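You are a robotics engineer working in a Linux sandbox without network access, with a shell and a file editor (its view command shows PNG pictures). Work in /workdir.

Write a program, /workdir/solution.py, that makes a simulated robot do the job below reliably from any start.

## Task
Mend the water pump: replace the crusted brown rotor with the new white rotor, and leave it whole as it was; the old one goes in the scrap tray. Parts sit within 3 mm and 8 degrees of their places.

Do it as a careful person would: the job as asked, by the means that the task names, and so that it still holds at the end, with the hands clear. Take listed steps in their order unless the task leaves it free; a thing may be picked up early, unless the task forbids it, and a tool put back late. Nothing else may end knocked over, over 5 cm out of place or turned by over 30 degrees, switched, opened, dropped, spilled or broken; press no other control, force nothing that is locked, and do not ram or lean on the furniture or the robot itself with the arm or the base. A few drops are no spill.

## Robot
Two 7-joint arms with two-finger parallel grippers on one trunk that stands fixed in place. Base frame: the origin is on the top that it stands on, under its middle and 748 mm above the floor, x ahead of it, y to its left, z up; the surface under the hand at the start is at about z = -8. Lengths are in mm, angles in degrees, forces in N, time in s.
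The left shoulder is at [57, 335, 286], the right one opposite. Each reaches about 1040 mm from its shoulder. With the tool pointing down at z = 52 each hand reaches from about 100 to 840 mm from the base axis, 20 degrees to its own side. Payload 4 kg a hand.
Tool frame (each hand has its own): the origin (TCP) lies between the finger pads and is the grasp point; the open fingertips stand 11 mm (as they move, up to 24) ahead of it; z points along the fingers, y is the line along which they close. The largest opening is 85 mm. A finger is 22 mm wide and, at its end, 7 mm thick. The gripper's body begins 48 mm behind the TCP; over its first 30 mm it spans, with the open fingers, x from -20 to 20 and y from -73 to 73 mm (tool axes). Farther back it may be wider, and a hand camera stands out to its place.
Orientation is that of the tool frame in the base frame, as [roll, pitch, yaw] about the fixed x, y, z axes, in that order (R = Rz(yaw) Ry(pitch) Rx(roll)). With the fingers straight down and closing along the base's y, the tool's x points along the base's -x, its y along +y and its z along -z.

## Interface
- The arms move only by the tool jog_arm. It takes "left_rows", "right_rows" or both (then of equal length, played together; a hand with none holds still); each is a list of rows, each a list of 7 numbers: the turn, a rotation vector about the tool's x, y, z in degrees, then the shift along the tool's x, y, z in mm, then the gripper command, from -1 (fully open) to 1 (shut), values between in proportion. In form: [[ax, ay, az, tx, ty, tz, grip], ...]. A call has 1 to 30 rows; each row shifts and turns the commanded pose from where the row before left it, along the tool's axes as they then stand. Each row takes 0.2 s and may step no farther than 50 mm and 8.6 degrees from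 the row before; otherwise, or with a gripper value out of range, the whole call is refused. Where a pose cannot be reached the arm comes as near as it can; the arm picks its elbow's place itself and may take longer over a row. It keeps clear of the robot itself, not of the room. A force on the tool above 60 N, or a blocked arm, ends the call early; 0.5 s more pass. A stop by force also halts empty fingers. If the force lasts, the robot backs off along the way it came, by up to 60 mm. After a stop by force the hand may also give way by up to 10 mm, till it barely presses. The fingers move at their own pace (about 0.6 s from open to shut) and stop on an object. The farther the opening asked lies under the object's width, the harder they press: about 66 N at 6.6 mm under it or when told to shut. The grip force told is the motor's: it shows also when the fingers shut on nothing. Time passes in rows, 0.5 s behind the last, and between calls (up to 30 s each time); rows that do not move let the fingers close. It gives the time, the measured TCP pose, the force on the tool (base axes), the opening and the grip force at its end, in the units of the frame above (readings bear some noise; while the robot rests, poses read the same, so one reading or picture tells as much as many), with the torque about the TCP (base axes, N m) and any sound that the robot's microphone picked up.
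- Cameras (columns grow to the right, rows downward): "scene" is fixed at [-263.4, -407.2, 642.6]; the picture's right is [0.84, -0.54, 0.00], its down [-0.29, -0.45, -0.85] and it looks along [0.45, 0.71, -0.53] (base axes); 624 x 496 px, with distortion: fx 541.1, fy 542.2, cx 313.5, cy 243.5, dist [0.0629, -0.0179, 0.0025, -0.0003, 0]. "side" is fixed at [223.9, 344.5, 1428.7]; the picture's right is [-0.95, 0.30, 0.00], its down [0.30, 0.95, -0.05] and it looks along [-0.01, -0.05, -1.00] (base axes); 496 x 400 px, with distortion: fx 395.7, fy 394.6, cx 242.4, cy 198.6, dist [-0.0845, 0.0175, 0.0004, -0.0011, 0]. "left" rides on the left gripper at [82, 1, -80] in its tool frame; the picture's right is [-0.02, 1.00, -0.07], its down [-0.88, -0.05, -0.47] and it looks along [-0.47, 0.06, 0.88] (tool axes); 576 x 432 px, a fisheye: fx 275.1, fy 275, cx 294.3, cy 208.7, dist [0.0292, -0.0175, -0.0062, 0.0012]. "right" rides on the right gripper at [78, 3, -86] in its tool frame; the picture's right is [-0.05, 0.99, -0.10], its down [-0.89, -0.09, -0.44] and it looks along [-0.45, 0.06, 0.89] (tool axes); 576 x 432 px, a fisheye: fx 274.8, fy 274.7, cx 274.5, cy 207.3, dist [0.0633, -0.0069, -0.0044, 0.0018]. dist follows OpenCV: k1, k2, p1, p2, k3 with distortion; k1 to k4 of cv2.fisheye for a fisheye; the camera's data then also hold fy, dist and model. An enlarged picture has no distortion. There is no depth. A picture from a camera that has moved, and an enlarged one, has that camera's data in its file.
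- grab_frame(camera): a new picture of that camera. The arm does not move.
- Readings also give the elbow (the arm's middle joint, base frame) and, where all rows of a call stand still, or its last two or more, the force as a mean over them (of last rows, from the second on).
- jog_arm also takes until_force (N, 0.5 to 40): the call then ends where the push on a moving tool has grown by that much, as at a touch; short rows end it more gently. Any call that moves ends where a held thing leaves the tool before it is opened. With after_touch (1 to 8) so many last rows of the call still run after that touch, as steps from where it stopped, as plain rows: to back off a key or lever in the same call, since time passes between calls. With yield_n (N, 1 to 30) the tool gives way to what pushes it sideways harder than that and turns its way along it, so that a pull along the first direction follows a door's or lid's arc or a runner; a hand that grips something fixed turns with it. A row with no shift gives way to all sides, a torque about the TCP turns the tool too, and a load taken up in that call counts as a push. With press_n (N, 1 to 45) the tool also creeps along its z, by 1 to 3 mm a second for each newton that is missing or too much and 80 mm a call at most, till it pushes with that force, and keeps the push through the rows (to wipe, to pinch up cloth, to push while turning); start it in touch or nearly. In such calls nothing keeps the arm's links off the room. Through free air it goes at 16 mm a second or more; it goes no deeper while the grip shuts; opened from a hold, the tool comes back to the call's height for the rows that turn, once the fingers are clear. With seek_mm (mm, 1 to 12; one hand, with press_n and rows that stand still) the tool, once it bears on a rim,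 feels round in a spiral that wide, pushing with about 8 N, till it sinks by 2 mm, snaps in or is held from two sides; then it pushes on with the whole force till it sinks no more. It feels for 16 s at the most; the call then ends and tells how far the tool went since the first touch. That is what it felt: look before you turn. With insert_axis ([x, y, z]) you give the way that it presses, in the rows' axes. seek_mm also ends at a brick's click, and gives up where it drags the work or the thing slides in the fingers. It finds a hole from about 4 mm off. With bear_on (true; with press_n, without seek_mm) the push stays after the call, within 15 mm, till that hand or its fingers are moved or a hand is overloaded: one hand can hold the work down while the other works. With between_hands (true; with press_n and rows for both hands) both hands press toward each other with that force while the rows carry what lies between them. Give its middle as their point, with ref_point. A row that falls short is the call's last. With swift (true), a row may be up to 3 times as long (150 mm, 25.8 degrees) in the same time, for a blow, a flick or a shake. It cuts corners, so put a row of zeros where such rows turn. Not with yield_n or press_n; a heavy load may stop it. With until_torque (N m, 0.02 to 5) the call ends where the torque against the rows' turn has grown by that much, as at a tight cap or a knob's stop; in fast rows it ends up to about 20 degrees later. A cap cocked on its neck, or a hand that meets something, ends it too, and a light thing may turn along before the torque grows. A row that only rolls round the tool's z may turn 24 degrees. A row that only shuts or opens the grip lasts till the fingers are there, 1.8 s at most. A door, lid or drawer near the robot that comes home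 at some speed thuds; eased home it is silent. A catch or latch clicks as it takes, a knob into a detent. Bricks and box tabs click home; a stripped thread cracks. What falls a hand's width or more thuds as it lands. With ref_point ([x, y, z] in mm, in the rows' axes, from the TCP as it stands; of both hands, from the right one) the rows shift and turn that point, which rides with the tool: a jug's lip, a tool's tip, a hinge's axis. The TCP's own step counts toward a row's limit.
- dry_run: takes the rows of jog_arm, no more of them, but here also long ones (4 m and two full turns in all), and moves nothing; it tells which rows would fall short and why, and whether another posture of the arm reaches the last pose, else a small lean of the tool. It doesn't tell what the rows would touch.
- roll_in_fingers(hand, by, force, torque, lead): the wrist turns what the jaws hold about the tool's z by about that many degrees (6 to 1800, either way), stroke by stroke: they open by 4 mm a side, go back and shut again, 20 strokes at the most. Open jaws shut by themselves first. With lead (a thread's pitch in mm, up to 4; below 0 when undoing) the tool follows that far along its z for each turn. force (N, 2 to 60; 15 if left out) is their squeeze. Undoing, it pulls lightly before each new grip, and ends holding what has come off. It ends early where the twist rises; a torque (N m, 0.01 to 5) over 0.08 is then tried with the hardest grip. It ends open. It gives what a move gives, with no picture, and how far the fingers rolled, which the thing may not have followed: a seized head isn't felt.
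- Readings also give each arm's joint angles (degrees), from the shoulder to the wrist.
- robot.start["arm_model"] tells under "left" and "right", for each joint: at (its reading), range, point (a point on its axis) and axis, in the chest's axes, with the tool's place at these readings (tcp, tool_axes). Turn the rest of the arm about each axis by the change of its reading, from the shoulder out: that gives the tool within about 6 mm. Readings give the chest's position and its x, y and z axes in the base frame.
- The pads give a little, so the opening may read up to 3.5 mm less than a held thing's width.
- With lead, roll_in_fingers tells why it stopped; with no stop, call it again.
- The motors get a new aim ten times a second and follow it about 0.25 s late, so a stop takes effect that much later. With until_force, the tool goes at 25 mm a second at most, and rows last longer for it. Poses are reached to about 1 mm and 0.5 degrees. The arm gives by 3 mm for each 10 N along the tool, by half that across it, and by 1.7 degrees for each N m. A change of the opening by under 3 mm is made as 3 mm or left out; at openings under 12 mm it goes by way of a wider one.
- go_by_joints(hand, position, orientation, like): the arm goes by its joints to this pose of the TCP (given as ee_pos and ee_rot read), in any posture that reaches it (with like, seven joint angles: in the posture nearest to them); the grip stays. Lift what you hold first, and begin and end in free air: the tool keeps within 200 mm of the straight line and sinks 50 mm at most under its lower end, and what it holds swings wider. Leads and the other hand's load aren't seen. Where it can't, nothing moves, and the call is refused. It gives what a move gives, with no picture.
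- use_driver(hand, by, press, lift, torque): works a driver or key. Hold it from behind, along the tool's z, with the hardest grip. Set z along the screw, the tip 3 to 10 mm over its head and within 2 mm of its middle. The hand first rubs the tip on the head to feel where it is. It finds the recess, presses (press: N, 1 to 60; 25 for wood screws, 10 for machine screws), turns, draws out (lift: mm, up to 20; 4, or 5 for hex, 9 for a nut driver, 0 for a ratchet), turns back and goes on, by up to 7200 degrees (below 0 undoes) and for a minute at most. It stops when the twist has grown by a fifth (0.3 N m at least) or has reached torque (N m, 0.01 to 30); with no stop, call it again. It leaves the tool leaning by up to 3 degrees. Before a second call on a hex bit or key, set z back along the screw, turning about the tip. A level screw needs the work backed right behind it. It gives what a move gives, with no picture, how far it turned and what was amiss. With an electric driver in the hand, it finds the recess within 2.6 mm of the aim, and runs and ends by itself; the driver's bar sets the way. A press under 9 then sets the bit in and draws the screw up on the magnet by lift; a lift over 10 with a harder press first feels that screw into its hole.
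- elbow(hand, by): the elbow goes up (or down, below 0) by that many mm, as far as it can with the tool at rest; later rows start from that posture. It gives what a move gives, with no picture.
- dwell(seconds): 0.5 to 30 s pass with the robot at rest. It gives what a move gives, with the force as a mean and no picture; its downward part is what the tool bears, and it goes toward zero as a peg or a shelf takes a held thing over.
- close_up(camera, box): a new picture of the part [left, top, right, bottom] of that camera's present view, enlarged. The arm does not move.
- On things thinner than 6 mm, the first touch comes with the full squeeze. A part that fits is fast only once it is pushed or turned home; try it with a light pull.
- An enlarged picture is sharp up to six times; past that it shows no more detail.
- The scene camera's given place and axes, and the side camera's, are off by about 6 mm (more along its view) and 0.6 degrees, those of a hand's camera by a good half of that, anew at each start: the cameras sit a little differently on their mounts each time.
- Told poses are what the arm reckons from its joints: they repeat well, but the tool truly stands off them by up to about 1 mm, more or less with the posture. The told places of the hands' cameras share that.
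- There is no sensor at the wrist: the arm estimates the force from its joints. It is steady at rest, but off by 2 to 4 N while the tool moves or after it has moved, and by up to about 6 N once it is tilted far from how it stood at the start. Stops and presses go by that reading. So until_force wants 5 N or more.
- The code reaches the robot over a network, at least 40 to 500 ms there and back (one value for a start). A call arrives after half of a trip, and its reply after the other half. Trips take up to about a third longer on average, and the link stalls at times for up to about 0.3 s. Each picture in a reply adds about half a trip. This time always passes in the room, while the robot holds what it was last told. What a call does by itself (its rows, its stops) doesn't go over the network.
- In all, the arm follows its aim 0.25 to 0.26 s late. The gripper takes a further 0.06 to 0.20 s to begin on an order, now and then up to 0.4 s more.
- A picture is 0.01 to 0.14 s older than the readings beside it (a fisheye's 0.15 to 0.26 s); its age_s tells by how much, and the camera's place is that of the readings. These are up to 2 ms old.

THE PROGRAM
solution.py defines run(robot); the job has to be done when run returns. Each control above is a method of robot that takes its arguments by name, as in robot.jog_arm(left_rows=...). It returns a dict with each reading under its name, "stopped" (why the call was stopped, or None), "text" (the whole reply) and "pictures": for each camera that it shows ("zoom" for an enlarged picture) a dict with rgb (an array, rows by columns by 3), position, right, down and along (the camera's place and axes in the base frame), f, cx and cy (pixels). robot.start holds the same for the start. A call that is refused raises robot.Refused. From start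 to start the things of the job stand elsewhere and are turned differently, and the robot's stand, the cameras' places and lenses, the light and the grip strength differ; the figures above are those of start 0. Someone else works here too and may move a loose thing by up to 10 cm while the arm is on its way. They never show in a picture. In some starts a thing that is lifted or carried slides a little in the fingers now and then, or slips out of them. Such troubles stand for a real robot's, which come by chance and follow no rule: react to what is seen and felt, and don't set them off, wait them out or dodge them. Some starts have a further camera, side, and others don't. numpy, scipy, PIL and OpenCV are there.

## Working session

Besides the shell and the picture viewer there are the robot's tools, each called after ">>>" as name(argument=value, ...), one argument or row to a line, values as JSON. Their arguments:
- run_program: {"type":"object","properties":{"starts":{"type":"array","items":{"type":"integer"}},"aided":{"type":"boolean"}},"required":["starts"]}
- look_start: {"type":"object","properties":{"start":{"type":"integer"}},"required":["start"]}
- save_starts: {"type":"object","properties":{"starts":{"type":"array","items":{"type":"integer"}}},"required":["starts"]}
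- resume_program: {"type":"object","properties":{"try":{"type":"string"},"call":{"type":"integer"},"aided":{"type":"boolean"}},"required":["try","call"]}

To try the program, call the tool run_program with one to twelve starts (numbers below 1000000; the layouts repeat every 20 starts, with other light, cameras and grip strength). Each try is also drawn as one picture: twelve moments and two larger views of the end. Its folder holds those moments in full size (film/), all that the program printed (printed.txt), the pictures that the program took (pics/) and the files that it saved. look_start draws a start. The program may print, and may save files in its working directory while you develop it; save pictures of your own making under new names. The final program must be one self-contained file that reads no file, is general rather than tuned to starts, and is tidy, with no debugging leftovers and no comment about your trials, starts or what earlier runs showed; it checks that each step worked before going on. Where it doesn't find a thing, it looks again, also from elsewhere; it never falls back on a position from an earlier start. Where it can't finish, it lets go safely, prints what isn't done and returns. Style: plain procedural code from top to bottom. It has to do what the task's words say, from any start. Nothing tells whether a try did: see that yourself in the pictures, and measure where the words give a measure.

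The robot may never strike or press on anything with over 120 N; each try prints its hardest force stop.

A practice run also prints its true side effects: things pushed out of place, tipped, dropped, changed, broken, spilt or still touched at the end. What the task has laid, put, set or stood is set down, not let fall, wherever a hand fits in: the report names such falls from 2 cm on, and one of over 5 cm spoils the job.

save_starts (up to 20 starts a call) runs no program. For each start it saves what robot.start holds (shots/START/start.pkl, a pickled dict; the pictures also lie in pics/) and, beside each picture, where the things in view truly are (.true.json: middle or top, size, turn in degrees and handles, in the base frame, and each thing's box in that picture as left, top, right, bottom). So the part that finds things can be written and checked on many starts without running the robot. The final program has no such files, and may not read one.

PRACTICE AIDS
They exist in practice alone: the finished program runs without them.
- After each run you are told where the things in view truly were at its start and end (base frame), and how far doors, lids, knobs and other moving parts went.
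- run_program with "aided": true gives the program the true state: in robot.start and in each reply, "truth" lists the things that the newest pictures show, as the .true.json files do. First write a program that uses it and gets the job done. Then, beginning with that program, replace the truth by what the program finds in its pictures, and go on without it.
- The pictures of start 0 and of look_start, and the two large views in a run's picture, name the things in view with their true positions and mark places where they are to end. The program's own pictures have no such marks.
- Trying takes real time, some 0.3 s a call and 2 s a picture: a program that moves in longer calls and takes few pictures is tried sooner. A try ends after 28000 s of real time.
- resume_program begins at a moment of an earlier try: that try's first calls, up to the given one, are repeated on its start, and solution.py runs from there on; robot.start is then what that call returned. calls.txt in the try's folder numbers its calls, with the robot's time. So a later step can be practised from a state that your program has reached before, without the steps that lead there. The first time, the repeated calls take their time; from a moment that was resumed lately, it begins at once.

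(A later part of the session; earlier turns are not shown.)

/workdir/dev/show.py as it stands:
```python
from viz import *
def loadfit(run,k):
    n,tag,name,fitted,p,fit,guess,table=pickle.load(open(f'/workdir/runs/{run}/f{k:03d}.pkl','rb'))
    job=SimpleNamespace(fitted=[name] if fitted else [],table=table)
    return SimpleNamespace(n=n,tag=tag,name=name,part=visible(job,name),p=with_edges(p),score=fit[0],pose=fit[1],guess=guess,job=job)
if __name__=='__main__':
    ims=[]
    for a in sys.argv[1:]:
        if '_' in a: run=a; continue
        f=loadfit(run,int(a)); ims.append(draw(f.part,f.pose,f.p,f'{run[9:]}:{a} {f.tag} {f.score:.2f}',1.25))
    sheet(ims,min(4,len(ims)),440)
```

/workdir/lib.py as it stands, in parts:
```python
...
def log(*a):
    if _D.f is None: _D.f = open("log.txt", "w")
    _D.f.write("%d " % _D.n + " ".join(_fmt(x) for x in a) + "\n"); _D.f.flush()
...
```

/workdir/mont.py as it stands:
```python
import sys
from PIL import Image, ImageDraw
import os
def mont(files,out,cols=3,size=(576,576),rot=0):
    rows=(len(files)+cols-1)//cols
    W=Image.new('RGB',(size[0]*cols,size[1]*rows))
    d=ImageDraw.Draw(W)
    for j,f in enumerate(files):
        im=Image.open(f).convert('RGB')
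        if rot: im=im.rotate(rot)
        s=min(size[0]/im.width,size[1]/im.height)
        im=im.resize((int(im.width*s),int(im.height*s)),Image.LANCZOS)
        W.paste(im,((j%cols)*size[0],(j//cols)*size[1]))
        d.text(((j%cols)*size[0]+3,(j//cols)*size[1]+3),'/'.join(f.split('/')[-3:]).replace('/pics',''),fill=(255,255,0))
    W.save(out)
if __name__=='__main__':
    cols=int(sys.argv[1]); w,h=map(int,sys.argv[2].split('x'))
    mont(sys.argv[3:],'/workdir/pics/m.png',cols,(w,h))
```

```bash
cd /workdir && ./L 025_start74 128 352 140 | head -170
```

```text
128   . jog l t235 5 <240.4 -168.7 151.6 y-54 t179.9> g24.8 q3=-4 q7=-18 e17 
130   . jog l t240 11 <258.6 72.4 86.7 y-60 t179.8> g24.8 q3=-6 q7=3 e20 
131 fit23 sight old rotor 0.76 <258.0 72.0 28.3 y-60 t0.2> d [-0.3 -0.2 0.0]
131 fit24 tipped old rotor 0.79 <258.3 71.7 28.9 y-60 t0.2> d [0.0 -0.5 0.7]
132   . jog l t243 1 <258.9 72.2 81.3 y-60 t179.8> g24.8 q3=-6 q7=3 e20 
133   . jog l t245 5 <258.4 71.8 61.2 y-60 t179.7> g23.2 q3=-5 q7=2 e20 
134   . jog l t246 7 <259.8 72.1 62.3 y-60 t179.9> g12.8 q3=-5 q7=2 e19 stopped in row 1 (left hand): the held thing left the tool
134 MISHAP the old rotor left the fingers
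134 STEP scrap old rotor
135   . jog l t249 7 <260.1 71.9 117.5 y-60 t179.8> g12.8 q3=-7 q7=4 e19 
136   . go_ l t251 0 <259.8 71.9 117.2 y-60 t179.9> g12.8 q3=-1 q7=7 e9 
138   . jog l t254 9 <259.4 72.1 303.6 y-53 t179.8> g12.8 q3=-2 q7=0 e6 
140 fit25 identify old rotor 0.89 <258.9 72.3 -6.3 y0 t0.0> d [-4.9 -3.5 -0.0]
142   . jog r t261 10 <357.0 -384.8 304.2 y-10 t180.0> g85.2 q3=-8 q7=0 e6 
143 tray [357.2 -384.7 13.0 42.0 58.8]
145   . jog l t265 8 <201.2 148.5 220.3 y-52 t179.9> g12.8 q3=-4 q7=1 e3 
146   . go_ l t269 0 <259.6 445.3 220.0 y30 t179.9> g12.8 q3=3 q7=-0 e7 
148   . jog r t272 8 <285.7 -372.0 220.2 y-10 t179.9> g85.2 q3=-7 q7=1 e1 
149   . go_ r t278 0 <161.9 -123.4 220.1 y-16 t179.9> g85.2 q3=2 q7=-80 e6 
151   . jog r t282 13 <260.3 71.5 107.6 y-37 t179.9> g85.2 q3=5 q7=-97 e7 
152 fit26 sight old rotor 0.84 <260.0 68.6 -4.4 y0 t0.0> d [1.1 -3.6 1.8]
154   . jog r t289 18 <228.3 8.9 187.5 y64 t179.8> g85.2 q3=-19 q7=-8 e40 
155 fit27 sight old rotor 0.93 <262.2 74.1 -4.6 y0 t0.0> d [3.4 1.9 1.6]
156   . go_ r t293 0 <227.8 9.4 188.1 y64 t179.8> g85.2 q3=-3 q7=-1 e11 
158   . jog r t298 18 <258.1 72.1 107.3 y164 t179.9> g85.2 q3=-21 q7=85 e66 
159 fit28 sight old rotor 0.84 <256.1 75.5 -4.5 y0 t0.0> d [-2.8 3.3 1.7]
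160   . go_ r t303 0 <259.0 72.5 107.9 y164 t179.8> g85.2 q3=-0 q7=100 e6 
162   . jog r t307 16 <259.3 72.2 107.5 y64 t179.6> g85.2 q3=26 q7=19 e68 
163 fit29 sight old rotor 0.86 <262.5 74.3 -4.3 y0 t0.0> d [3.6 2.0 2.0]
163 calibrated right [-2.0 2.9 2.8 0.1 -0.1 0.0 -0.1 0.1] [0.1 -0.1 -0.0 0.0 -0.0 -0.1 0.1 0.1 -0.0 -0.2 -0.0 0.2]
164   . go_ r t312 0 <258.8 72.2 108.2 y64 t179.8> g85.2 q3=-0 q7=0 e7 
166   . jog r t314 4 <258.9 72.2 106.6 y60 t179.8> g85.2 q3=1 q7=-3 e4 
167   . jog r t317 1 <258.9 72.2 106.6 y60 t179.8> g43.2 q3=1 q7=-3 e4 
168 fit30 sight old rotor 0.87 <258.7 72.3 -6.3 y0 t0.0> d [0.0 -0.1 -0.0]
168 fit31 tipped old rotor 0.89 <258.5 72.4 -6.6 y0 t0.4> d [-0.3 -0.0 -0.4]
169   . jog r t321 12 <258.9 72.7 51.9 y61 t179.8> g43.2 q3=0 q7=-3 e5 
170   . jog r t323 1 <258.9 72.6 51.8 y61 t179.8> g43.2 q3=0 q7=-3 e5 
171 fit32 sight old rotor 0.87 <258.9 72.2 -6.3 y0 t0.0> d [0.2 -0.1 0.0]
171 fit33 tipped old rotor 0.88 <259.2 72.3 -6.3 y0 t0.5> d [0.5 0.1 -0.0]
172   . jog r t325 1 <258.9 72.6 51.9 y61 t179.7> g24.8 q3=0 q7=-3 e5 
173   . jog r t328 7 <258.5 72.2 68.0 y61 t179.8> g24.8 q3=0 q7=-3 e4 
174   . jog r t330 5 <258.4 72.2 101.2 y61 t179.8> g24.8 q3=0 q7=-3 e5 
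176   . jog r t335 20 <358.5 -383.8 90.6 y0 t179.5> g24.8 q3=24 q7=29 e46 
177 fit34 sight old rotor 0.83 <358.0 -384.6 32.4 y-60 t0.2> d [-0.1 -0.4 0.0] TRUE [359.0 -384.0 57.0] -120.00 0
177 fit35 tipped old rotor 0.84 <358.3 -384.4 32.7 y-60 t0.2> d [0.2 -0.2 0.2] TRUE [359.0 -384.0 57.0] -120.00 0
178   . jog r t338 1 <359.4 -383.3 86.2 y0 t179.5> g24.8 q3=24 q7=29 e47 
179   . jog r t340 5 <359.4 -383.8 63.0 y0 t179.5> g24.8 q3=20 q7=32 e44 
180   . jog r t342 7 <359.5 -384.0 56.0 y0 t179.5> g24.8 q3=19 q7=33 e43 UF
181   . jog r t343 1 <359.6 -384.0 56.0 y0 t179.5> g43.2 q3=19 q7=33 e43 
182   . jog r t345 4 <359.6 -383.7 111.4 y0 t179.5> g43.2 q3=26 q7=26 e44 
183 fit36 sight old rotor 0.88 <359.4 -384.4 -2.2 y-60 t0.0> d [2.2 0.2 0.0] TRUE [359.0 -384.0 22.0] -120.00 0
183 fit37 tipped old rotor 0.89 <359.6 -384.4 -2.2 y-60 t0.3> d [2.4 0.2 -0.0] TRUE [359.0 -384.0 22.0] -120.00 0
184   . go_ r t349 0 <359.1 -384.1 110.7 y0 t179.4> g43.2 q3=0 q7=9 e6 
186   . jog r t353 10 <358.1 -384.6 304.1 y-10 t179.9> g43.2 q3=1 q7=0 e6 
187 tray [355.3 -381.7 13.5 41.7 58.4]
187 STEP close_pump
189   . jog r t356 8 <287.2 -371.4 220.9 y-10 t179.9> g43.2 q3=1 q7=0 e6 
190   . go_ r t362 0 <38.9 -101.5 220.0 y104 t179.8> g43.2 q3=-8 q7=10 e1 
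192   . jog r t367 16 <17.2 143.3 106.8 y104 t179.6> g43.2 q3=2 q7=10 e2 
193 fit38 sight new rotor 0.90 <16.3 144.1 -5.9 y-16 t0.0> d [-0.1 1.3 0.0]
194   . jog r t369 2 <16.3 144.4 108.2 y104 t179.7> g43.2 q3=1 q7=10 e3 
195   . jog r t373 12 <15.2 144.7 52.8 y104 t179.7> g43.2 q3=1 q7=10 e4 
196   . jog r t374 1 <15.2 144.5 52.6 y104 t179.7> g43.2 q3=1 q7=10 e4 
197 fit39 sight new rotor 0.93 <16.5 144.1 -5.9 y-16 t0.0> d [0.2 -0.0 0.0]
198   . jog r t376 2 <17.3 144.1 53.4 y103 t179.8> g43.2 q3=1 q7=9 e2 
199   . jog r t378 2 <16.0 143.4 52.0 y104 t179.8> g43.2 q3=1 q7=9 e3 
200   . jog r t379 2 <16.3 144.6 52.2 y104 t179.7> g43.2 q3=1 q7=10 e3 
201   . jog r t380 2 <16.9 143.7 53.4 y104 t179.8> g43.2 q3=1 q7=10 e4 
202   . jog r t382 1 <17.0 143.8 53.6 y104 t179.8> g24.8 q3=1 q7=10 e3 
203   . jog r t384 7 <16.8 144.3 69.2 y104 t179.7> g24.8 q3=1 q7=10 e5 
204   . jog r t386 5 <17.0 144.5 103.0 y104 t179.7> g24.8 q3=0 q7=9 e5 
206   . jog r t392 14 <384.9 193.9 88.3 y60 t179.5> g24.8 q3=12 q7=8 e25 
207 fit40 sight new rotor 0.81 <385.2 194.8 28.9 y-60 t0.3> d [0.6 0.1 -0.0]
207 fit41 tipped new rotor 0.84 <384.5 194.6 28.3 y-60 t0.8> d [-0.0 -0.2 -0.6]
208   . jog r t395 1 <384.3 194.4 82.7 y60 t179.5> g24.8 q3=11 q7=8 e25 
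209   . jog r t396 5 <384.4 193.3 60.1 y60 t179.4> g24.8 q3=11 q7=9 e25 
210   . jog r t399 7 <384.0 194.1 53.4 y60 t179.5> g24.8 q3=11 q7=8 e24 UF
211   . jog r t400 1 <384.0 194.1 53.3 y60 t179.5> g43.2 q3=11 q7=8 e24 
212   . jog r t402 4 <384.6 194.4 109.0 y60 t179.5> g43.2 q3=11 q7=8 e23 
213   . go_ r t404 0 <384.2 194.4 108.6 y60 t179.4> g43.2 q3=-0 q7=2 e6 
215   . jog r t409 18 <175.1 -131.5 220.2 y67 t179.9> g43.2 q3=-6 q7=8 e1 
216   . go_ l t412 0 <272.4 241.5 219.5 y0 t179.8> g12.8 q3=-4 q7=-22 e3 
218   . jog l t415 10 <346.0 210.4 222.3 y-0 t179.8> g12.8 q3=-4 q7=-23 e9 stopped in row 5 (left hand): the arm was blocked (upper arm on s
219   . jog l t416 2 <300.2 230.4 220.2 y-0 t179.6> g12.8 q3=-4 q7=-22 e6 
219 MISHAP stopped in row 5 (left hand): the arm was blocked (upper arm on something outside)
219 STEP close_pump
219 no way left <384.0 196.0 107.3 y0 t180.0>
219 no way left <384.0 196.0 107.3 y-60 t180.0>
219 no way left <384.0 196.0 107.3 y60 t180.0>
219 no way left <384.0 196.0 107.3 y-120 t180.0>
219 no way left <384.0 196.0 107.3 y120 t180.0>
219 no way left <384.0 196.0 107.3 y-180 t180.0>
221   . jog l t419 4 <272.4 241.4 219.1 y0 t179.6> g12.8 q3=-4 q7=-22 e2 
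222   . go_ l t424 0 <208.3 506.5 219.8 y73 t179.8> g12.8 q3=-0 q7=-22 e5 
224   . jog r t428 13 <384.1 196.4 106.5 y60 t179.6> g43.2 q3=-4 q7=0 e15 
225 fit42 sight new rotor 0.88 <383.5 194.8 -6.2 y-61 t0.0> d [-0.5 -1.2 0.0]
225 fit43 tipped new rotor 0.88 <383.3 194.9 -6.2 y-61 t0.3> d [-0.7 -1.1 0.0]
226   . jog r t431 2 <383.1 194.4 107.4 y59 t179.6> g43.2 q3=-3 q7=-1 e14 
227   . jog r t434 11 <383.7 194.2 51.7 y59 t179.6> g43.2 q3=-2 q7=-0 e11 
228   . jog r t435 1 <383.9 194.5 52.5 y59 t179.6> g43.2 q3=-2 q7=-0 e11 
229 fit44 sight new rotor 0.89 <383.7 194.7 -6.2 y-60 t0.0> d [0.3 -0.1 0.0]
229 fit45 tipped new rotor 0.89 <383.5 194.9 -6.1 y-60 t0.4> d [0.1 0.1 0.1]
230   . jog r t438 2 <382.6 194.9 52.3 y60 t179.7> g43.2 q3=-2 q7=-0 e12 
231   . jog r t439 2 <384.0 194.6 52.1 y60 t179.7> g43.2 q3=-2 q7=1 e13 
232   . jog r t441 1 <384.1 194.6 52.2 y60 t179.7> g24.8 q3=-2 q7=1 e13 
233   . jog r t443 7 <384.5 194.9 68.9 y60 t179.7> g24.8 q3=-2 q7=1 e13 
234   . jog r t445 5 <384.4 194.4 102.1 y60 t179.7> g24.8 q3=-2 q7=1 e12 
236   . jog r t449 4 <385.0 195.8 87.2 y60 t179.7> g24.8 q3=-2 q7=1 e13 
237 fit46 sight new rotor 0.83 <385.1 195.4 28.8 y-60 t0.0> d [0.5 -0.5 -0.0]
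237 fit47 tipped new rotor 0.85 <384.8 195.9 29.3 y-60 t0.7> d [0.2 -0.0 0.6]
238   . jog r t451 1 <385.3 196.1 82.0 y60 t179.7> g24.8 q3=-2 q7=1 e13 
239   . jog r t453 5 <384.7 196.2 58.7 y60 t179.6> g24.8 q3=-2 q7=0 e13 
240   . jog r t456 7 <384.3 196.4 52.2 y60 t179.6> g24.8 q3=-2 q7=0 e13 UF
241   . jog r t457 1 <384.3 196.4 52.1 y60 t179.6> g43.2 q3=-2 q7=0 e13 
242   . jog r t459 4 <384.3 196.1 106.9 y60 t179.7> g43.2 q3=-3 q7=0 e13 
244   . jog r t463 13 <177.2 -133.0 219.3 y60 t179.5> g43.2 q3=-7 q7=3 e2 
245   . jog r t464 2 <175.1 -130.2 220.5 y61 t179.9> g43.2 q3=-8 q7=2 e1 
246   . go_ l t469 0 <272.5 242.5 219.5 y-0 t179.9> g12.8 q3=-5 q7=-21 e2 
246 no way left <384.0 196.0 107.3 y-0 t180.0>
246 no way left <384.0 196.0 107.3 y-60 t180.0>
246 no way left <384.0 196.0 107.3 y60 t180.0>
246 no way left <384.0 196.0 107.3 y-120 t180.0>
246 no way left <384.0 196.0 107.3 y120 t180.0>
246 no way left <384.0 196.0 107.3 y180 t180.0>
247   . go_ l t474 0 <207.6 506.7 220.0 y71 t179.9> g12.8 q3=3 q7=-21 e7 
249   . jog r t478 13 <382.0 197.0 106.6 y60 t179.7> g43.2 q3=-4 q7=-1 e18 
250 fit48 sight new rotor 0.88 <383.9 196.5 -6.2 y-61 t0.0> d [-0.1 0.5 0.0]
250 fit49 tipped new rotor 0.88 <383.9 196.9 -5.8 y-61 t0.4> d [-0.1 0.9 0.4]
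251   . jog r t481 2 <384.2 197.2 107.6 y59 t179.7> g43.2 q3=-5 q7=-1 e18 
252   . jog r t484 12 <384.1 196.7 52.0 y59 t179.7> g43.2 q3=-4 q7=-1 e18 
253   . jog r t486 1 <384.1 196.9 52.5 y59 t179.7> g43.2 q3=-4 q7=-1 e19 
254 fit50 sight new rotor 0.91 <384.0 196.5 -6.2 y-60 t0.0> d [0.1 -0.1 0.0]
255   . jog r t488 1 <384.0 196.9 52.5 y59 t179.7> g24.8 q3=-4 q7=-1 e19 
256   . jog r t491 7 <384.2 197.3 69.0 y59 t179.7> g24.8 q3=-5 q7=-1 e18 
257   . jog r t493 5 <384.0 197.3 101.6 y59 t179.7> g24.8 q3=-5 q7=-1 e18 
259   . jog r t496 4 <384.5 196.4 88.3 y60 t179.7> g24.8 q3=-5 q7=-1 e19 
260 fit51 sight new rotor 0.87 <384.7 196.4 29.6 y-60 t0.0> d [0.2 0.5 0.0]
260 fit52 tipped new rotor 0.86 <384.9 195.7 29.0 y-60 t0.7> d [0.3 -0.2 -0.6]
261   . jog r t499 1 <384.8 196.4 82.8 y60 t179.7> g24.8 q3=-5 q7=-1 e19 
262   . jog r t501 5 <384.3 196.0 59.3 y60 t179.7> g24.8 q3=-5 q7=-1 e20 
263   . jog r t503 7 <384.2 195.9 52.4 y60 t179.7> g24.8 q3=-5 q7=-1 e20 UF
264   . jog r t505 1 <384.2 195.9 52.4 y60 t179.7> g43.2 q3=-5 q7=-1 e20 
265   . jog r t507 4 <384.5 196.7 107.8 y60 t179.7> g43.2 q3=-5 q7=-1 e19 
266   . go_ r t508 0 <384.0 195.8 107.2 y60 t179.7> g43.2 q3=0 q7=2 e6 
268   . jog r t512 13 <174.8 -130.8 220.3 y59 t179.9> g43.2 q3=-4 q7=-0 e3 
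269   . go_ l t516 0 <272.5 242.0 219.9 y0 t180.0> g12.8 q3=-0 q7=-22 e5 
269 no way left <384.0 196.0 107.3 y0 t180.0>
269 no way left <384.0 196.0 107.3 y-60 t180.0>
269 no way left <384.0 196.0 107.3 y60 t180.0>
269 no way left <384.0 196.0 107.3 y-120 t180.0>
269 no way left <384.0 196.0 107.3 y120 t180.0>
269 no way left <384.0 196.0 107.3 y-180 t180.0>
270   . go_ l t522 0 <208.1 506.3 219.8 y72 t179.8> g12.8 q3=2 q7=-22 e6 
272   . jog r t526 13 <383.9 196.0 107.2 y60 t179.9> g43.2 q3=-1 q7=1 e8 
273 fit53 sight new rotor 0.89 <384.4 195.6 -6.2 y-60 t0.0> d [0.4 -0.4 0.0]
273 fit54 tipped new rotor 0.88 <384.3 195.9 -6.2 y-60 t0.4> d [0.3 -0.1 0.0]
274   . jog r t531 12 <383.8 195.7 51.7 y60 t179.8> g43.2 q3=-1 q7=1 e9 
275   . jog r t532 1 <384.0 195.7 52.7 y60 t179.8> g43.2 q3=-1 q7=1 e9 
276 fit55 sight new rotor 0.92 <384.5 195.3 -6.2 y-60 t0.0> d [0.1 -0.3 0.0]
277   . jog r t534 2 <385.2 195.5 52.3 y60 t179.7> g43.2 q3=-1 q7=1 e9 
278   . jog r t536 1 <385.2 195.5 52.4 y60 t179.7> g24.8 q3=-1 q7=1 e9 
279   . jog r t538 7 <384.9 196.2 68.1 y60 t179.7> g24.8 q3=-1 q7=1 e9 
280   . jog r t540 5 <384.8 196.6 100.9 y60 t179.7> g24.8 q3=-1 q7=1 e9 
282   . jog r t544 4 <384.7 196.7 86.7 y60 t179.7> g24.8 q3=-1 q7=1 e10 
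283 fit56 sight new rotor 0.83 <384.9 196.4 28.1 y-60 t0.0> d [0.9 -0.2 0.0]
283 fit57 tipped new rotor 0.85 <384.6 196.5 28.2 y-60 t0.6> d [0.5 -0.0 0.2]
284   . jog r t547 1 <383.7 197.0 82.5 y60 t179.7> g24.8 q3=-1 q7=1 e9 
285   . jog r t549 5 <383.6 196.9 58.5 y60 t179.7> g24.8 q3=-1 q7=1 e10 
286   . jog r t551 7 <383.5 196.8 52.4 y60 t179.7> g24.8 q3=-1 q7=1 e10 UF
287   . jog r t552 1 <383.5 196.8 52.3 y60 t179.7> g43.2 q3=-1 q7=1 e10 
```

```bash
cd /workdir && ls runs/025_start74 | grep -v "^f[0-9]" | head -40; ls runs/025_start74/film; grep -n "blocked" runs/025_start74/log.txt | cut -c1-330; ls shots | head -50; ls dev
```

```text
calls.txt
film
film.png
log.txt
map058.png
map066.png
map139.png
map667.png
pics
printed.txt
solution.py
00_0s.png
01_38s.png
02_98s.png
03_142s.png
04_226s.png
05_321s.png
06_501s.png
07_695s.png
08_859s.png
09_1006s.png
10_1242s.png
11_1444s.png
196:218   . jog l t415 10 <346.0 210.4 222.3 y-0 t179.8> F [0.7 -0.4 -0.3] g12.8 q3=-4 q7=-23 e9 stopped in row 5 (left hand): the arm was blocked (upper arm on something outside); the commanded pose is now the measured one
198:219 MISHAP stopped in row 5 (left hand): the arm was blocked (upper arm on something outside); the commanded pose is now the measured one
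777:694   . jog r t1402 7 <264.6 96.9 58.4 y-156 t129.3> F [3.5 -1.2 2.3] g27.6 q3=-18 q7=150 e52 stopped in row 7 (right hand): the arm was blocked (forearm on something outside); the commanded pose is now the measured one
779:695 MISHAP stopped in row 7 (right hand): the arm was blocked (forearm on something outside); the commanded pose is now the measured one
786:702   . jog r t1414 2 <219.1 94.1 78.8 y-175 t116.4> F [1.1 -2.4 2.2] g27.6 q3=-22 q7=142 e79 stopped in row 2 (right hand): the arm was blocked (forearm on something outside); the commanded pose is now the measured one
788:703 MISHAP stopped in row 2 (right hand): the arm was blocked (forearm on something outside); the commanded pose is now the measured one
0
1
10
11
12
13
14
15
16
17
18
19
2
20
21
22
23
24
25
26
27
28
29
3
30
31
32
33
34
35
36
37
38
39
4
5
6
7
8
9
base.py
dbg.py
ed.py
names.py
show.py
sum.py
t1.py
t10.py
t11.py
t2.py
t3.py
t4.py
t5.py
t6.py
t7.py
t8.py
t9.py
viz.py
```

```bash
cd /workdir && python mont.py 2 624x496 runs/025_start74/film/00_0s.png runs/025_start74/film/05_321s.png runs/025_start74/film/06_501s.png runs/025_start74/film/11_1444s.png; ./L 025_start74 655 720 150
```

```text
655   . jog r t1324 5 <338.1 197.1 102.4 y60 t179.8> g24.8 q3=1 q7=-2 e4 
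657   . jog r t1328 5 <384.0 196.5 88.2 y60 t179.3> g24.8 q3=0 q7=2 e5 
658 fit139 sight new rotor 0.87 <383.2 196.1 29.3 y60 t0.4> d [-0.5 -0.5 -0.0]
658 fit140 tipped new rotor 0.88 <383.1 196.1 29.6 y60 t0.7> d [-0.6 -0.5 0.3]
659   . jog r t1331 1 <383.7 196.3 82.3 y60 t179.3> g24.8 q3=0 q7=2 e6 
660   . jog r t1332 5 <383.5 195.9 69.7 y60 t179.3> g13.2 q3=0 q7=2 e5 stopped in row 3 (right hand): the held thing left the tool
660 MISHAP the new rotor left the fingers
660 STEP close_pump
661   . jog r t1335 7 <383.9 195.7 125.2 y60 t179.3> g13.2 q3=0 q7=2 e6 
663   . jog r t1340 13 <174.5 -131.5 220.6 y62 t179.9> g13.2 q3=-5 q7=3 e2 
664   . go_ l t1344 0 <272.7 242.0 219.9 y-23 t179.7> g12.8 q3=-3 q7=0 e4 
666   . jog l t1347 9 <383.0 196.3 303.6 y-23 t179.7> g12.8 q3=-0 q7=1 e6 
668 fit141 identify new rotor 0.75 <376.9 200.2 3.2 y-135 t80.0> d [19.2 -18.1 9.5]
670   . jog l t1355 9 <272.4 241.8 220.0 y-23 t179.7> g12.8 q3=-1 q7=2 e5 
671   . go_ l t1361 0 <59.9 560.6 219.7 y89 t179.9> g12.8 q3=9 q7=0 e10 
673   . jog r t1366 15 <344.3 217.7 82.4 y153 t163.8> g13.2 q3=-14 q7=68 e43 
674   . jog r t1367 1 <344.5 217.4 82.7 y153 t163.8> g43.2 q3=-14 q7=68 e43 
675 fit142 sight new rotor 0.95 <376.3 200.7 3.2 y-136 t80.0> d [-0.5 0.5 -0.0]
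676   . jog r t1372 12 <344.0 217.2 27.3 y152 t163.8> g43.2 q3=-13 q7=65 e44 
677   . jog r t1373 1 <343.9 217.3 27.6 y152 t163.9> g43.2 q3=-13 q7=65 e44 
678 fit143 sight new rotor 0.88 <376.1 201.2 3.2 y-136 t80.0> d [-0.2 0.5 0.0]
678 fit144 tipped new rotor 0.92 <376.9 200.3 3.0 y-135 t80.7> d [0.6 -0.4 -0.2]
679   . jog r t1376 2 <343.3 218.4 27.8 y152 t164.0> g43.2 q3=-13 q7=64 e43 
680   . jog r t1377 1 <343.4 218.6 28.0 y152 t164.0> g27.6 q3=-13 q7=64 e43 
681   . jog r t1380 7 <343.4 218.0 44.2 y152 t164.0> g27.6 q3=-13 q7=65 e44 
682   . jog r t1382 5 <343.1 217.8 76.6 y152 t164.0> g27.6 q3=-14 q7=66 e44 
684   . jog r t1385 5 <318.9 182.0 76.6 y165 t177.3> g27.6 q3=-28 q7=87 e89 
685   . go_ r t1387 0 <319.1 182.2 77.4 y165 t177.6> g27.6 q3=-1 q7=104 e10 
686   . jog r t1389 5 <289.2 137.3 76.0 y-179 t154.4> g27.6 q3=-16 q7=130 e55 
687   . go_ r t1391 0 <289.2 137.4 76.7 y-179 t154.7> g27.6 q3=-10 q7=133 e37 
688   . jog r t1392 4 <265.9 101.6 77.3 y-167 t136.2> g27.6 q3=-16 q7=143 e52 
689   . go_ r t1394 0 <265.8 101.8 77.1 y-167 t136.3> g27.6 q3=-16 q7=143 e51 
690   . jog r t1395 4 <252.7 83.9 73.0 y-160 t127.2> g27.6 q3=-16 q7=147 e51 
691 fit145 sight new rotor 0.75 <243.3 80.6 29.5 y-129 t11.2> d [-0.6 0.9 0.0]
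691 fit146 tipped new rotor 0.90 <243.9 79.6 27.6 y-129 t12.3> d [0.0 -0.2 -1.9]
692   . jog r t1398 1 <254.3 85.7 73.4 y-157 t126.5> g27.6 q3=-17 q7=149 e52 
693   . jog r t1400 5 <261.6 93.4 63.2 y-157 t128.5> g27.6 q3=-17 q7=149 e51 
694   . jog r t1402 7 <264.6 96.9 58.4 y-156 t129.3> g27.6 q3=-18 q7=150 e52 stopped in row 7 (right hand): the arm was blocked (forearm on something 
695   . jog r t1404 1 <261.2 93.5 61.5 y-157 t128.3> g27.6 q3=-18 q7=149 e53 
695 MISHAP stopped in row 7 (right hand): the arm was blocked (forearm on something outside)
695 STEP close_pump
696   . jog r t1406 7 <256.1 85.7 102.7 y-158 t126.1> g27.6 q3=-19 q7=146 e55 
698   . jog r t1409 4 <225.3 87.0 102.5 y-172 t117.6> g27.6 q3=-19 q7=142 e67 
699   . go_ r t1410 0 <225.3 87.2 102.2 y-172 t117.7> g27.6 q3=-21 q7=142 e72 
700   . jog r t1412 3 <219.6 92.1 79.6 y-175 t116.3> g27.6 q3=-22 q7=143 e77 
701   . jog r t1413 2 <218.9 93.1 78.4 y-176 t115.9> g27.6 q3=-22 q7=142 e78 
702   . jog r t1414 2 <219.1 94.1 78.8 y-175 t116.4> g27.6 q3=-22 q7=142 e79 stopped in row 2 (right hand): the arm was blocked (forearm on something 
703   . jog r t1416 1 <219.3 93.9 79.4 y-174 t116.2> g27.6 q3=-22 q7=142 e79 
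703 MISHAP stopped in row 2 (right hand): the arm was blocked (forearm on something outside)
703 STEP close_pump
704   . jog r t1418 7 <219.2 93.0 131.5 y-176 t115.6> g27.6 q3=-24 q7=139 e81 
705   . go_ r t1420 0 <219.5 93.2 131.5 y-176 t115.5> g27.6 q3=-24 q7=139 e81 
707   . jog r t1422 5 <218.8 91.0 76.1 y-176 t115.8> g27.6 q3=-23 q7=142 e84 
708   . jog r t1424 2 <216.3 90.3 75.3 y-176 t115.8> g27.6 q3=-23 q7=142 e85 
709   . jog r t1425 2 <215.2 89.0 72.5 y-177 t115.0> g27.6 q3=-23 q7=142 e84 
710 fit147 sight new rotor 0.87 <196.2 89.3 30.1 y-149 t0.1> d [0.0 0.2 0.0]
710 fit148 tipped new rotor 0.88 <196.3 89.4 30.3 y-149 t0.1> d [0.2 0.2 0.2]
711   . jog r t1428 1 <215.7 89.9 68.6 y-176 t115.2> g27.6 q3=-23 q7=142 e85 
712   . jog r t1430 5 <214.8 89.9 45.5 y-176 t115.2> g27.6 q3=-23 q7=143 e84 
713   . jog r t1432 7 <215.0 92.3 35.9 y-176 t115.3> g27.6 q3=-23 q7=143 e84 
713 MISHAP the new rotor found no footing
714   . jog r t1435 7 <210.7 83.8 75.9 y-180 t113.6> g27.6 q3=-23 q7=141 e85 
715   . go_ r t1437 0 <210.7 83.8 75.5 y-180 t113.6> g27.6 q3=-23 q7=141 e85 
717   . jog r t1440 8 <223.1 36.2 260.7 y179 t121.7> g27.6 q3=-27 q7=133 e83 stopped in row 8 (right hand): the force on the tool passed its limit at 
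718   . jog r t1441 3 <212.7 88.6 227.4 y-180 t124.2> g27.6 q3=-26 q7=130 e83 
719   . jog r t1443 30 <212.4 90.9 225.2 y-180 t125.1> g27.6 q3=-27 q7=130 e83 stopped in row 4 (right hand): the force on the tool passed its limit a
720   . jog r t1444 1 <213.1 88.0 226.5 y180 t124.6> g27.6 q3=-27 q7=129 e83 
```

View /workdir/pics/m.png

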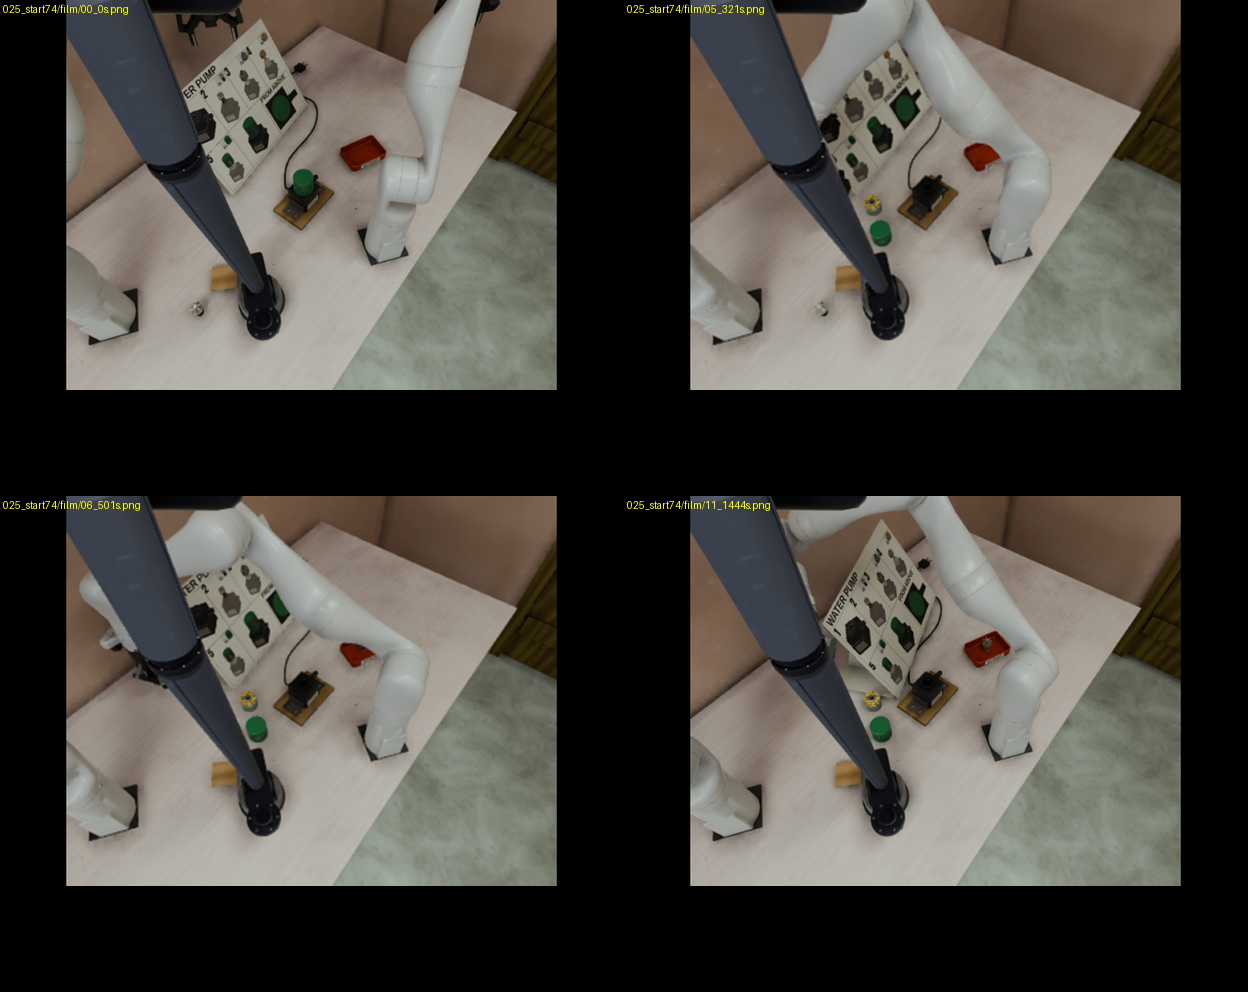

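```bash
cd /workdir && ./L 025_start149 255 300 150; grep -n "spots" runs/025_start149/log.txt | sed -n 1,12p | cut -c1-200; ls runs/025_start149/pics | sed -n 60,90p | tr '\n' ' '
```

```text
255   . jog l t372 1 <47.0 -122.5 50.2 y-111 t179.9> g43.7 q3=16 q7=35 e45 
256 fit51 sight new rotor 0.90 <46.1 -122.1 -7.9 y-171 t0.0> d [-0.2 0.1 0.0]
257   . jog l t374 2 <45.7 -121.9 50.9 y-110 t179.9> g43.7 q3=17 q7=34 e47 
258   . jog l t375 1 <46.0 -121.7 49.9 y-110 t179.6> g24.8 q3=16 q7=35 e44 
259   . jog l t377 7 <45.3 -122.2 66.8 y-110 t179.6> g24.8 q3=17 q7=34 e44 
260   . jog l t378 5 <45.8 -122.2 99.4 y-110 t179.6> g24.8 q3=18 q7=32 e43 
262   . jog l t380 9 <160.4 -94.7 148.2 y-73 t179.2> g13.7 q3=30 q7=15 e67 stopped in row 7 (left hand): the held thing left the tool
262 MISHAP the new rotor left the fingers
262 STEP close_pump
263   . jog l t382 7 <160.1 -94.2 203.6 y-73 t179.2> g13.7 q3=30 q7=11 e59 
264   . go_ l t384 0 <160.2 -94.7 203.4 y-73 t179.3> g13.7 q3=-2 q7=-3 e9 
266   . jog l t386 4 <167.5 -93.7 175.8 y-76 t179.7> g13.7 q3=-2 q7=-0 e11 
267 fit52 sight new rotor 0.27 <166.9 -91.9 42.1 y-90 t0.0> d [-0.2 2.0 0.0]
269   . jog l t389 7 <160.8 -94.5 302.0 y-77 t179.8> g13.7 q3=-4 q7=-1 e12 
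273 fit55 identify new rotor 0.51 <167.6 -159.5 13.2 y41 t79.8> d [4.5 -6.5 9.1]
283 fit63 identify new rotor 0.52 <232.8 -71.3 2.2 y-99 t83.3> d [-13.7 -1.1 10.2]
292   . jog l t434 8 <170.0 76.4 301.4 y-67 t179.8> g13.7 q3=-1 q7=1 e5 
298   . jog l t444 7 <152.2 119.1 220.0 y-68 t179.9> g13.7 q3=-2 q7=2 e4 
299   . go_ l t447 0 <-52.8 129.5 219.6 y-107 t179.9> g13.7 q3=-4 q7=-12 e3 
300   .dry left hand would fall short: row 4, 5 (row 4: the arm would meet the robot's body; short by 14.0 mm and 0.0 degrees; no clear posture reache
300 no way left <-81.9 78.1 302.1 y-107 t180.0>

36:47 spots [432.8 78.5 9.7] [241.8 -91.2 10.3] [407.7 -73.9 10.9] [357.6 -21.8 12.7] [278.5 -116.3 14.2] [326.7 -197.3 15.3]
42:53 spots [266.1 64.8 -4.2] [244.9 -85.7 3.7] [401.1 99.5 5.5] [138.8 -301.8 6.5] [493.7 165.1 7.3] [171.4 -34.9 8.6]
171:190 spots [230.9 128.9 -6.8] [387.2 -91.0 -0.5] [242.5 -85.2 5.6] [406.5 94.2 5.8] [171.0 -34.8 8.7] [445.0 -13.8 9.3]
248:270 spots [239.6 -91.3 5.4] [129.2 -48.4 7.1] [163.2 -153.0 7.2] [171.0 -34.8 7.2] [205.0 -139.4 7.3] [403.6 -126.0 8.9]
286:293 spots [171.0 -34.8 7.2] [205.0 -139.4 7.3] [445.0 90.5 9.0] [119.0 154.1 11.6] [238.6 -85.0 12.2] [129.2 -48.4 15.1]
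299:304 spots [336.2 69.4 5.8] [289.9 -127.4 8.9] [388.3 -144.8 10.5] [334.3 -2.0 10.8] [573.5 -133.2 11.5] [457.8 -102.3 12.8]
307:310 spots [287.4 -241.0 -3.9] [447.5 -79.0 7.8] [329.9 -187.0 10.9] [345.3 -237.1 11.7] [-82.9 -443.5 12.3] [360.7 -281.5 12.5]
318:320 spots [351.4 -2.6 7.4] [407.4 -54.6 9.0] [432.5 12.9 10.5] [247.3 -77.8 11.6] [137.3 153.7 12.0] [341.8 65.0 15.0]
328:329 spots [129.2 -48.4 15.1] [163.2 -153.0 15.2] [171.0 -34.8 15.2] [205.0 -139.4 15.3] [241.6 -792.0 16.1] [199.2 -801.6 16.2]
338:338 spots [499.0 -36.0 10.2] [365.9 -290.7 12.7] [394.8 -331.2 13.7] [676.5 27.6 14.5] [477.8 -356.3 14.8] [437.3 -252.1 15.1]
348:347 spots [205.0 -139.4 15.3] [276.5 -795.8 19.2] [232.1 -797.7 19.4] [720.2 -467.8 21.5] [129.2 -48.4 23.1] [163.2 -153.0 23.2]
358:356 spots [620.4 7.7 17.2] [533.6 -7.7 17.5] [579.9 204.5 17.8] [622.4 52.1 19.3] [576.1 248.9 19.5] [516.3 482.3 21.4]
133_zoom.png 138_zoom.json 138_zoom.png 145_zoom.json 145_zoom.png 163_zoom.json 163_zoom.png 166_zoom.json 166_zoom.png 171_zoom.json 171_zoom.png 176_zoom.json 176_zoom.png 181_zoom.json 181_zoom.png 186_zoom.json 186_zoom.png 192_zoom.json 192_zoom.png 199_zoom.json 199_zoom.png 204_right.json 204_right.png 210_zoom.json 210_zoom.png 213_zoom.json 213_zoom.png 218_zoom.json 218_zoom.png 222_left.json 222_left.png 
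```

```bash
cd /workdir && ls runs/025_start149/pics | grep png | tr '\n' ' ' | cut -c400-1300; cd dev; python show.py 025_start149 52 53 54 55 56 57 58 59
```

```text
_zoom.png 145_zoom.png 163_zoom.png 166_zoom.png 171_zoom.png 176_zoom.png 181_zoom.png 186_zoom.png 192_zoom.png 199_zoom.png 204_right.png 210_zoom.png 213_zoom.png 218_zoom.png 222_left.png 223_zoom.png 227_zoom.png 231_zoom.png 249_zoom.png 263_zoom.png 268_zoom.png 278_zoom.png 289_zoom.png 293_zoom.png 305_zoom.png 308_left.png 309_zoom.png 310_zoom.png 311_zoom.png 312_scene.png 313_zoom.png 314_zoom.png 315_zoom.png 316_zoom.png 317_zoom.png 318_zoom.png 319_zoom.png 320_side.png 321_zoom.png 322_zoom.png 323_zoom.png 325_zoom.png 326_zoom.png 327_zoom.png 328_zoom.png 329_zoom.png 332_left.png 333_zoom.png 334_zoom.png 335_zoom.png 344_left.png 345_zoom.png 346_zoom.png 347_zoom.png 350_left.png 351_zoom.png 352_zoom.png 354_zoom.png 361_left.png 362_zoom.png 363_zoom.png 364_zoom.png 371_right.png 372_zoom.png 373_zoom.png 374_zoom.png 380_right.png 381_zoom.png 383_zoom.png 384
```

View /workdir/pics/m.png

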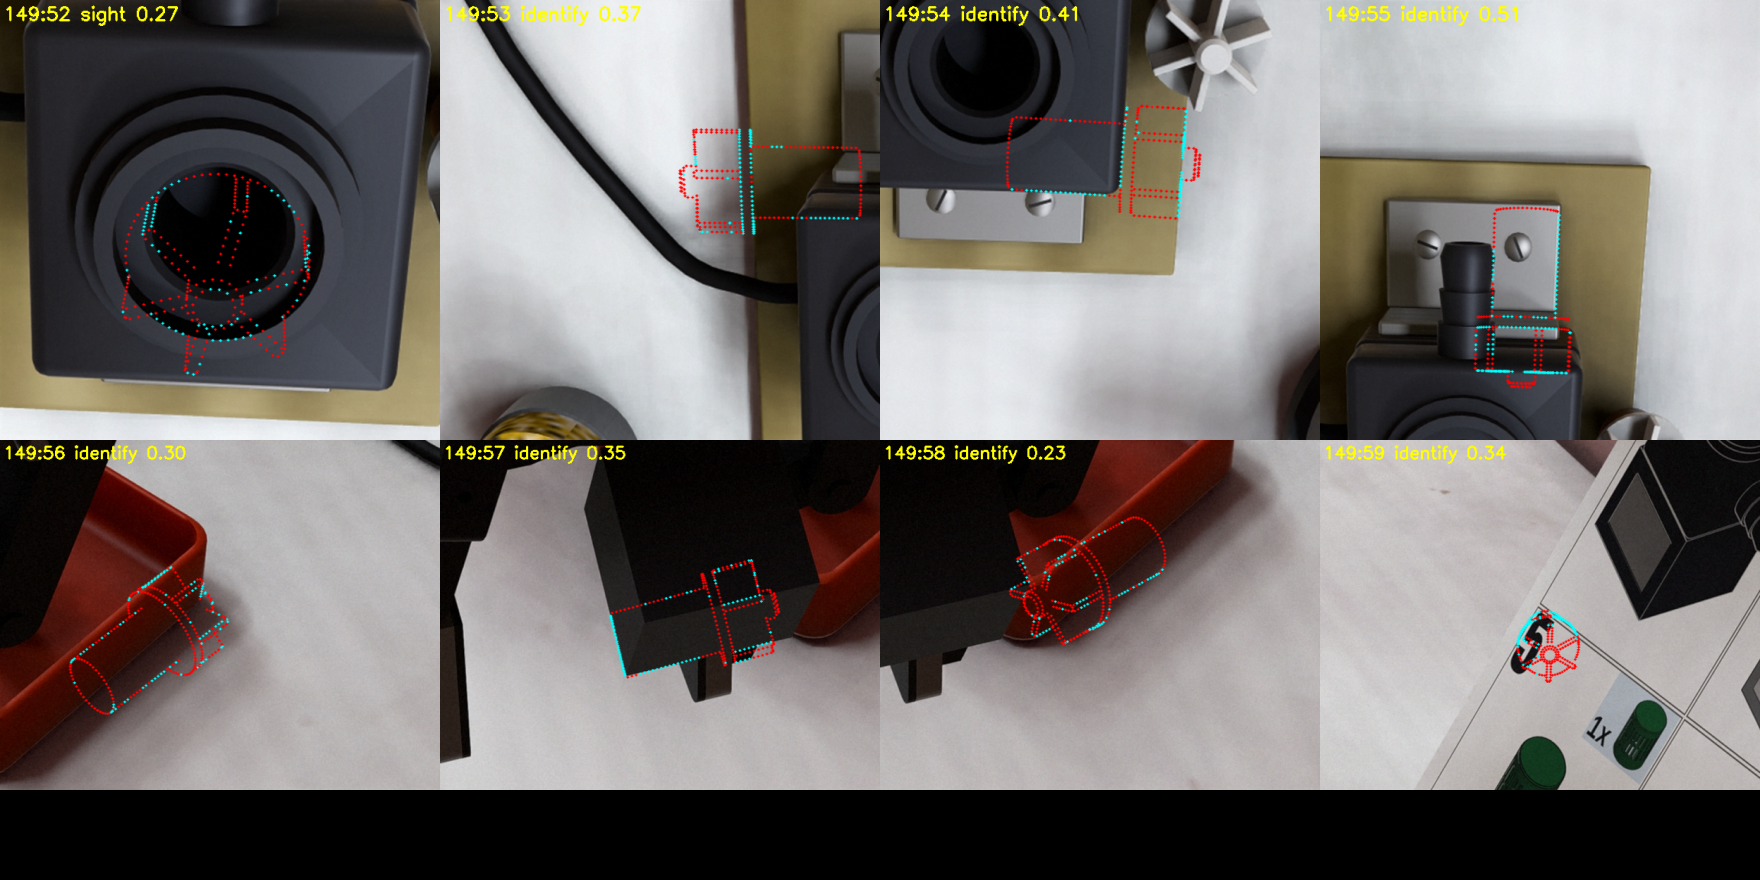

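```bash
cd /workdir && cat dev/sum.py; grep -H "left the tool" runs/*/log.txt | grep jog | sed 's/runs\///; s/\/log.txt//; s/F \[.*//' | awk '{print $1,$5,$6,$7,$8,$9}' | column -c 200 | head -40
```

```text
import sys,re,glob
for d in sorted(glob.glob('/workdir/runs/%s_*'%sys.argv[1])):
    try: L=open(d+'/log.txt').read()
    except: continue
    e=[int(x) for x in re.findall(r' e(\d+) ',L)]; q=[abs(int(x)) for x in re.findall(r'q3=(-?\d+)',L)]
    print(d.split('/')[-1],'go',L.count('. go_'),'noway',L.count('no way'),'emax',sorted(e)[-1],'e>40:',sum(x>40 for x in e),'q3max',max(q),'maps',L.count('spots'),
      'high',re.findall(r'high \[\S+ \S+ (\S+)\]',L),'pressed',re.findall(r'pressed \[\S+ \S+ (\S+)\]',L), 'sought' if 'sought' in L else '', 'REFUSED' if 'refused' in L else '')bash: column: command not found
```

```bash
cd /workdir && python - <<'E'
import re,glob
for f in sorted(glob.glob('runs/*/log.txt')):
    L=open(f).read().split('\n'); pump=None; out=[]
    for i,l in enumerate(L):
        m=re.search(r'pump <(\S+) (\S+)',l)
        if m: pump=(float(m[1]),float(m[2]))
        if 'jog' in l and 'left the tool' in l and pump:
            m=re.search(r'<(\S+) (\S+) (\S+)',l); x,y,z=map(float,m.groups())
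            nm=re.search(r'the (.*) left',L[i+1]); 
            out.append('%s d%.0f z%.0f'%(nm[1][:9] if nm else '?',((x-pump[0])**2+(y-pump[1])**2)**.5,z))
    if out: print(f[5:-8],out, 'OK' if 'mended' in open(f[:-7]+'printed.txt').read() else 'FAIL')
E
```

```text
014_start3 ['load d2 z139'] FAIL
015_start1 ['? d2 z138', '? d1 z153'] FAIL
015_start2 ['? d0 z139', '? d0 z152'] FAIL
015_start4 ['? d1 z131', '? d1 z140'] FAIL
015_start5 ['? d1 z139', '? d2 z144'] FAIL
015_start8 ['? d0 z144'] FAIL
016_start60 ['? d2 z111', '? d0 z134', '? d1 z139'] OK
016_start66 ['? d2 z110', '? d0 z133', '? d0 z138'] OK
016_start70 ['? d1 z115', '? d1 z137', '? d1 z153'] OK
016_start72 ['? d2 z111', '? d1 z134', '? d1 z139'] OK
016_start73 ['? d1 z139', '? d0 z157'] OK
016_start75 ['? d1 z113', '? d1 z140'] OK
016_start77 ['? d0 z134', '? d2 z138'] OK
017_start73 ['? d2 z156'] OK
017_start74 ['new rotor d203 z125'] FAIL
017_start76 ['? d1 z143'] OK
017_start79 ['? d1 z137', '? d1 z152'] OK
017_start80 ['? d1 z111', '? d1 z150'] OK
018_start108 ['? d2 z116', '? d1 z154', '? d1 z144'] OK
018_start111 ['? d2 z139'] OK
018_start113 ['new rotor d329 z83'] FAIL
018_start114 ['? d1 z135', '? d1 z152'] OK
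018_start69 ['new rotor d175 z150', '? d0 z134'] OK
018_start91 ['? d3 z116', '? d2 z138'] OK
022_start100 ['? d3 z133', '? d1 z138'] OK
022_start108 ['? d2 z116', '? d2 z136'] OK
022_start113 ['? d1 z132', '? d1 z143'] OK
022_start128 ['? d1 z138', '? d1 z156'] OK
022_start131 ['strainer d166 z97', '? d1 z139', 'strainer d128 z170', 'strainer d167 z160', '? d2 z160'] OK
022_start134 ['? d1 z140'] OK
022_start154 ['? d2 z112', '? d2 z135', '? d1 z153'] OK
022_start74 ['old rotor d105 z162', '? d1 z158'] OK
025_start108 ['new rotor d63 z94'] FAIL
025_start131 ['new rotor d194 z155'] OK
025_start140 ['new rotor d86 z152'] FAIL
025_start149 ['new rotor d7 z148'] FAIL
025_start74 ['old rotor d242 z62', 'new rotor d392 z70'] FAIL
```

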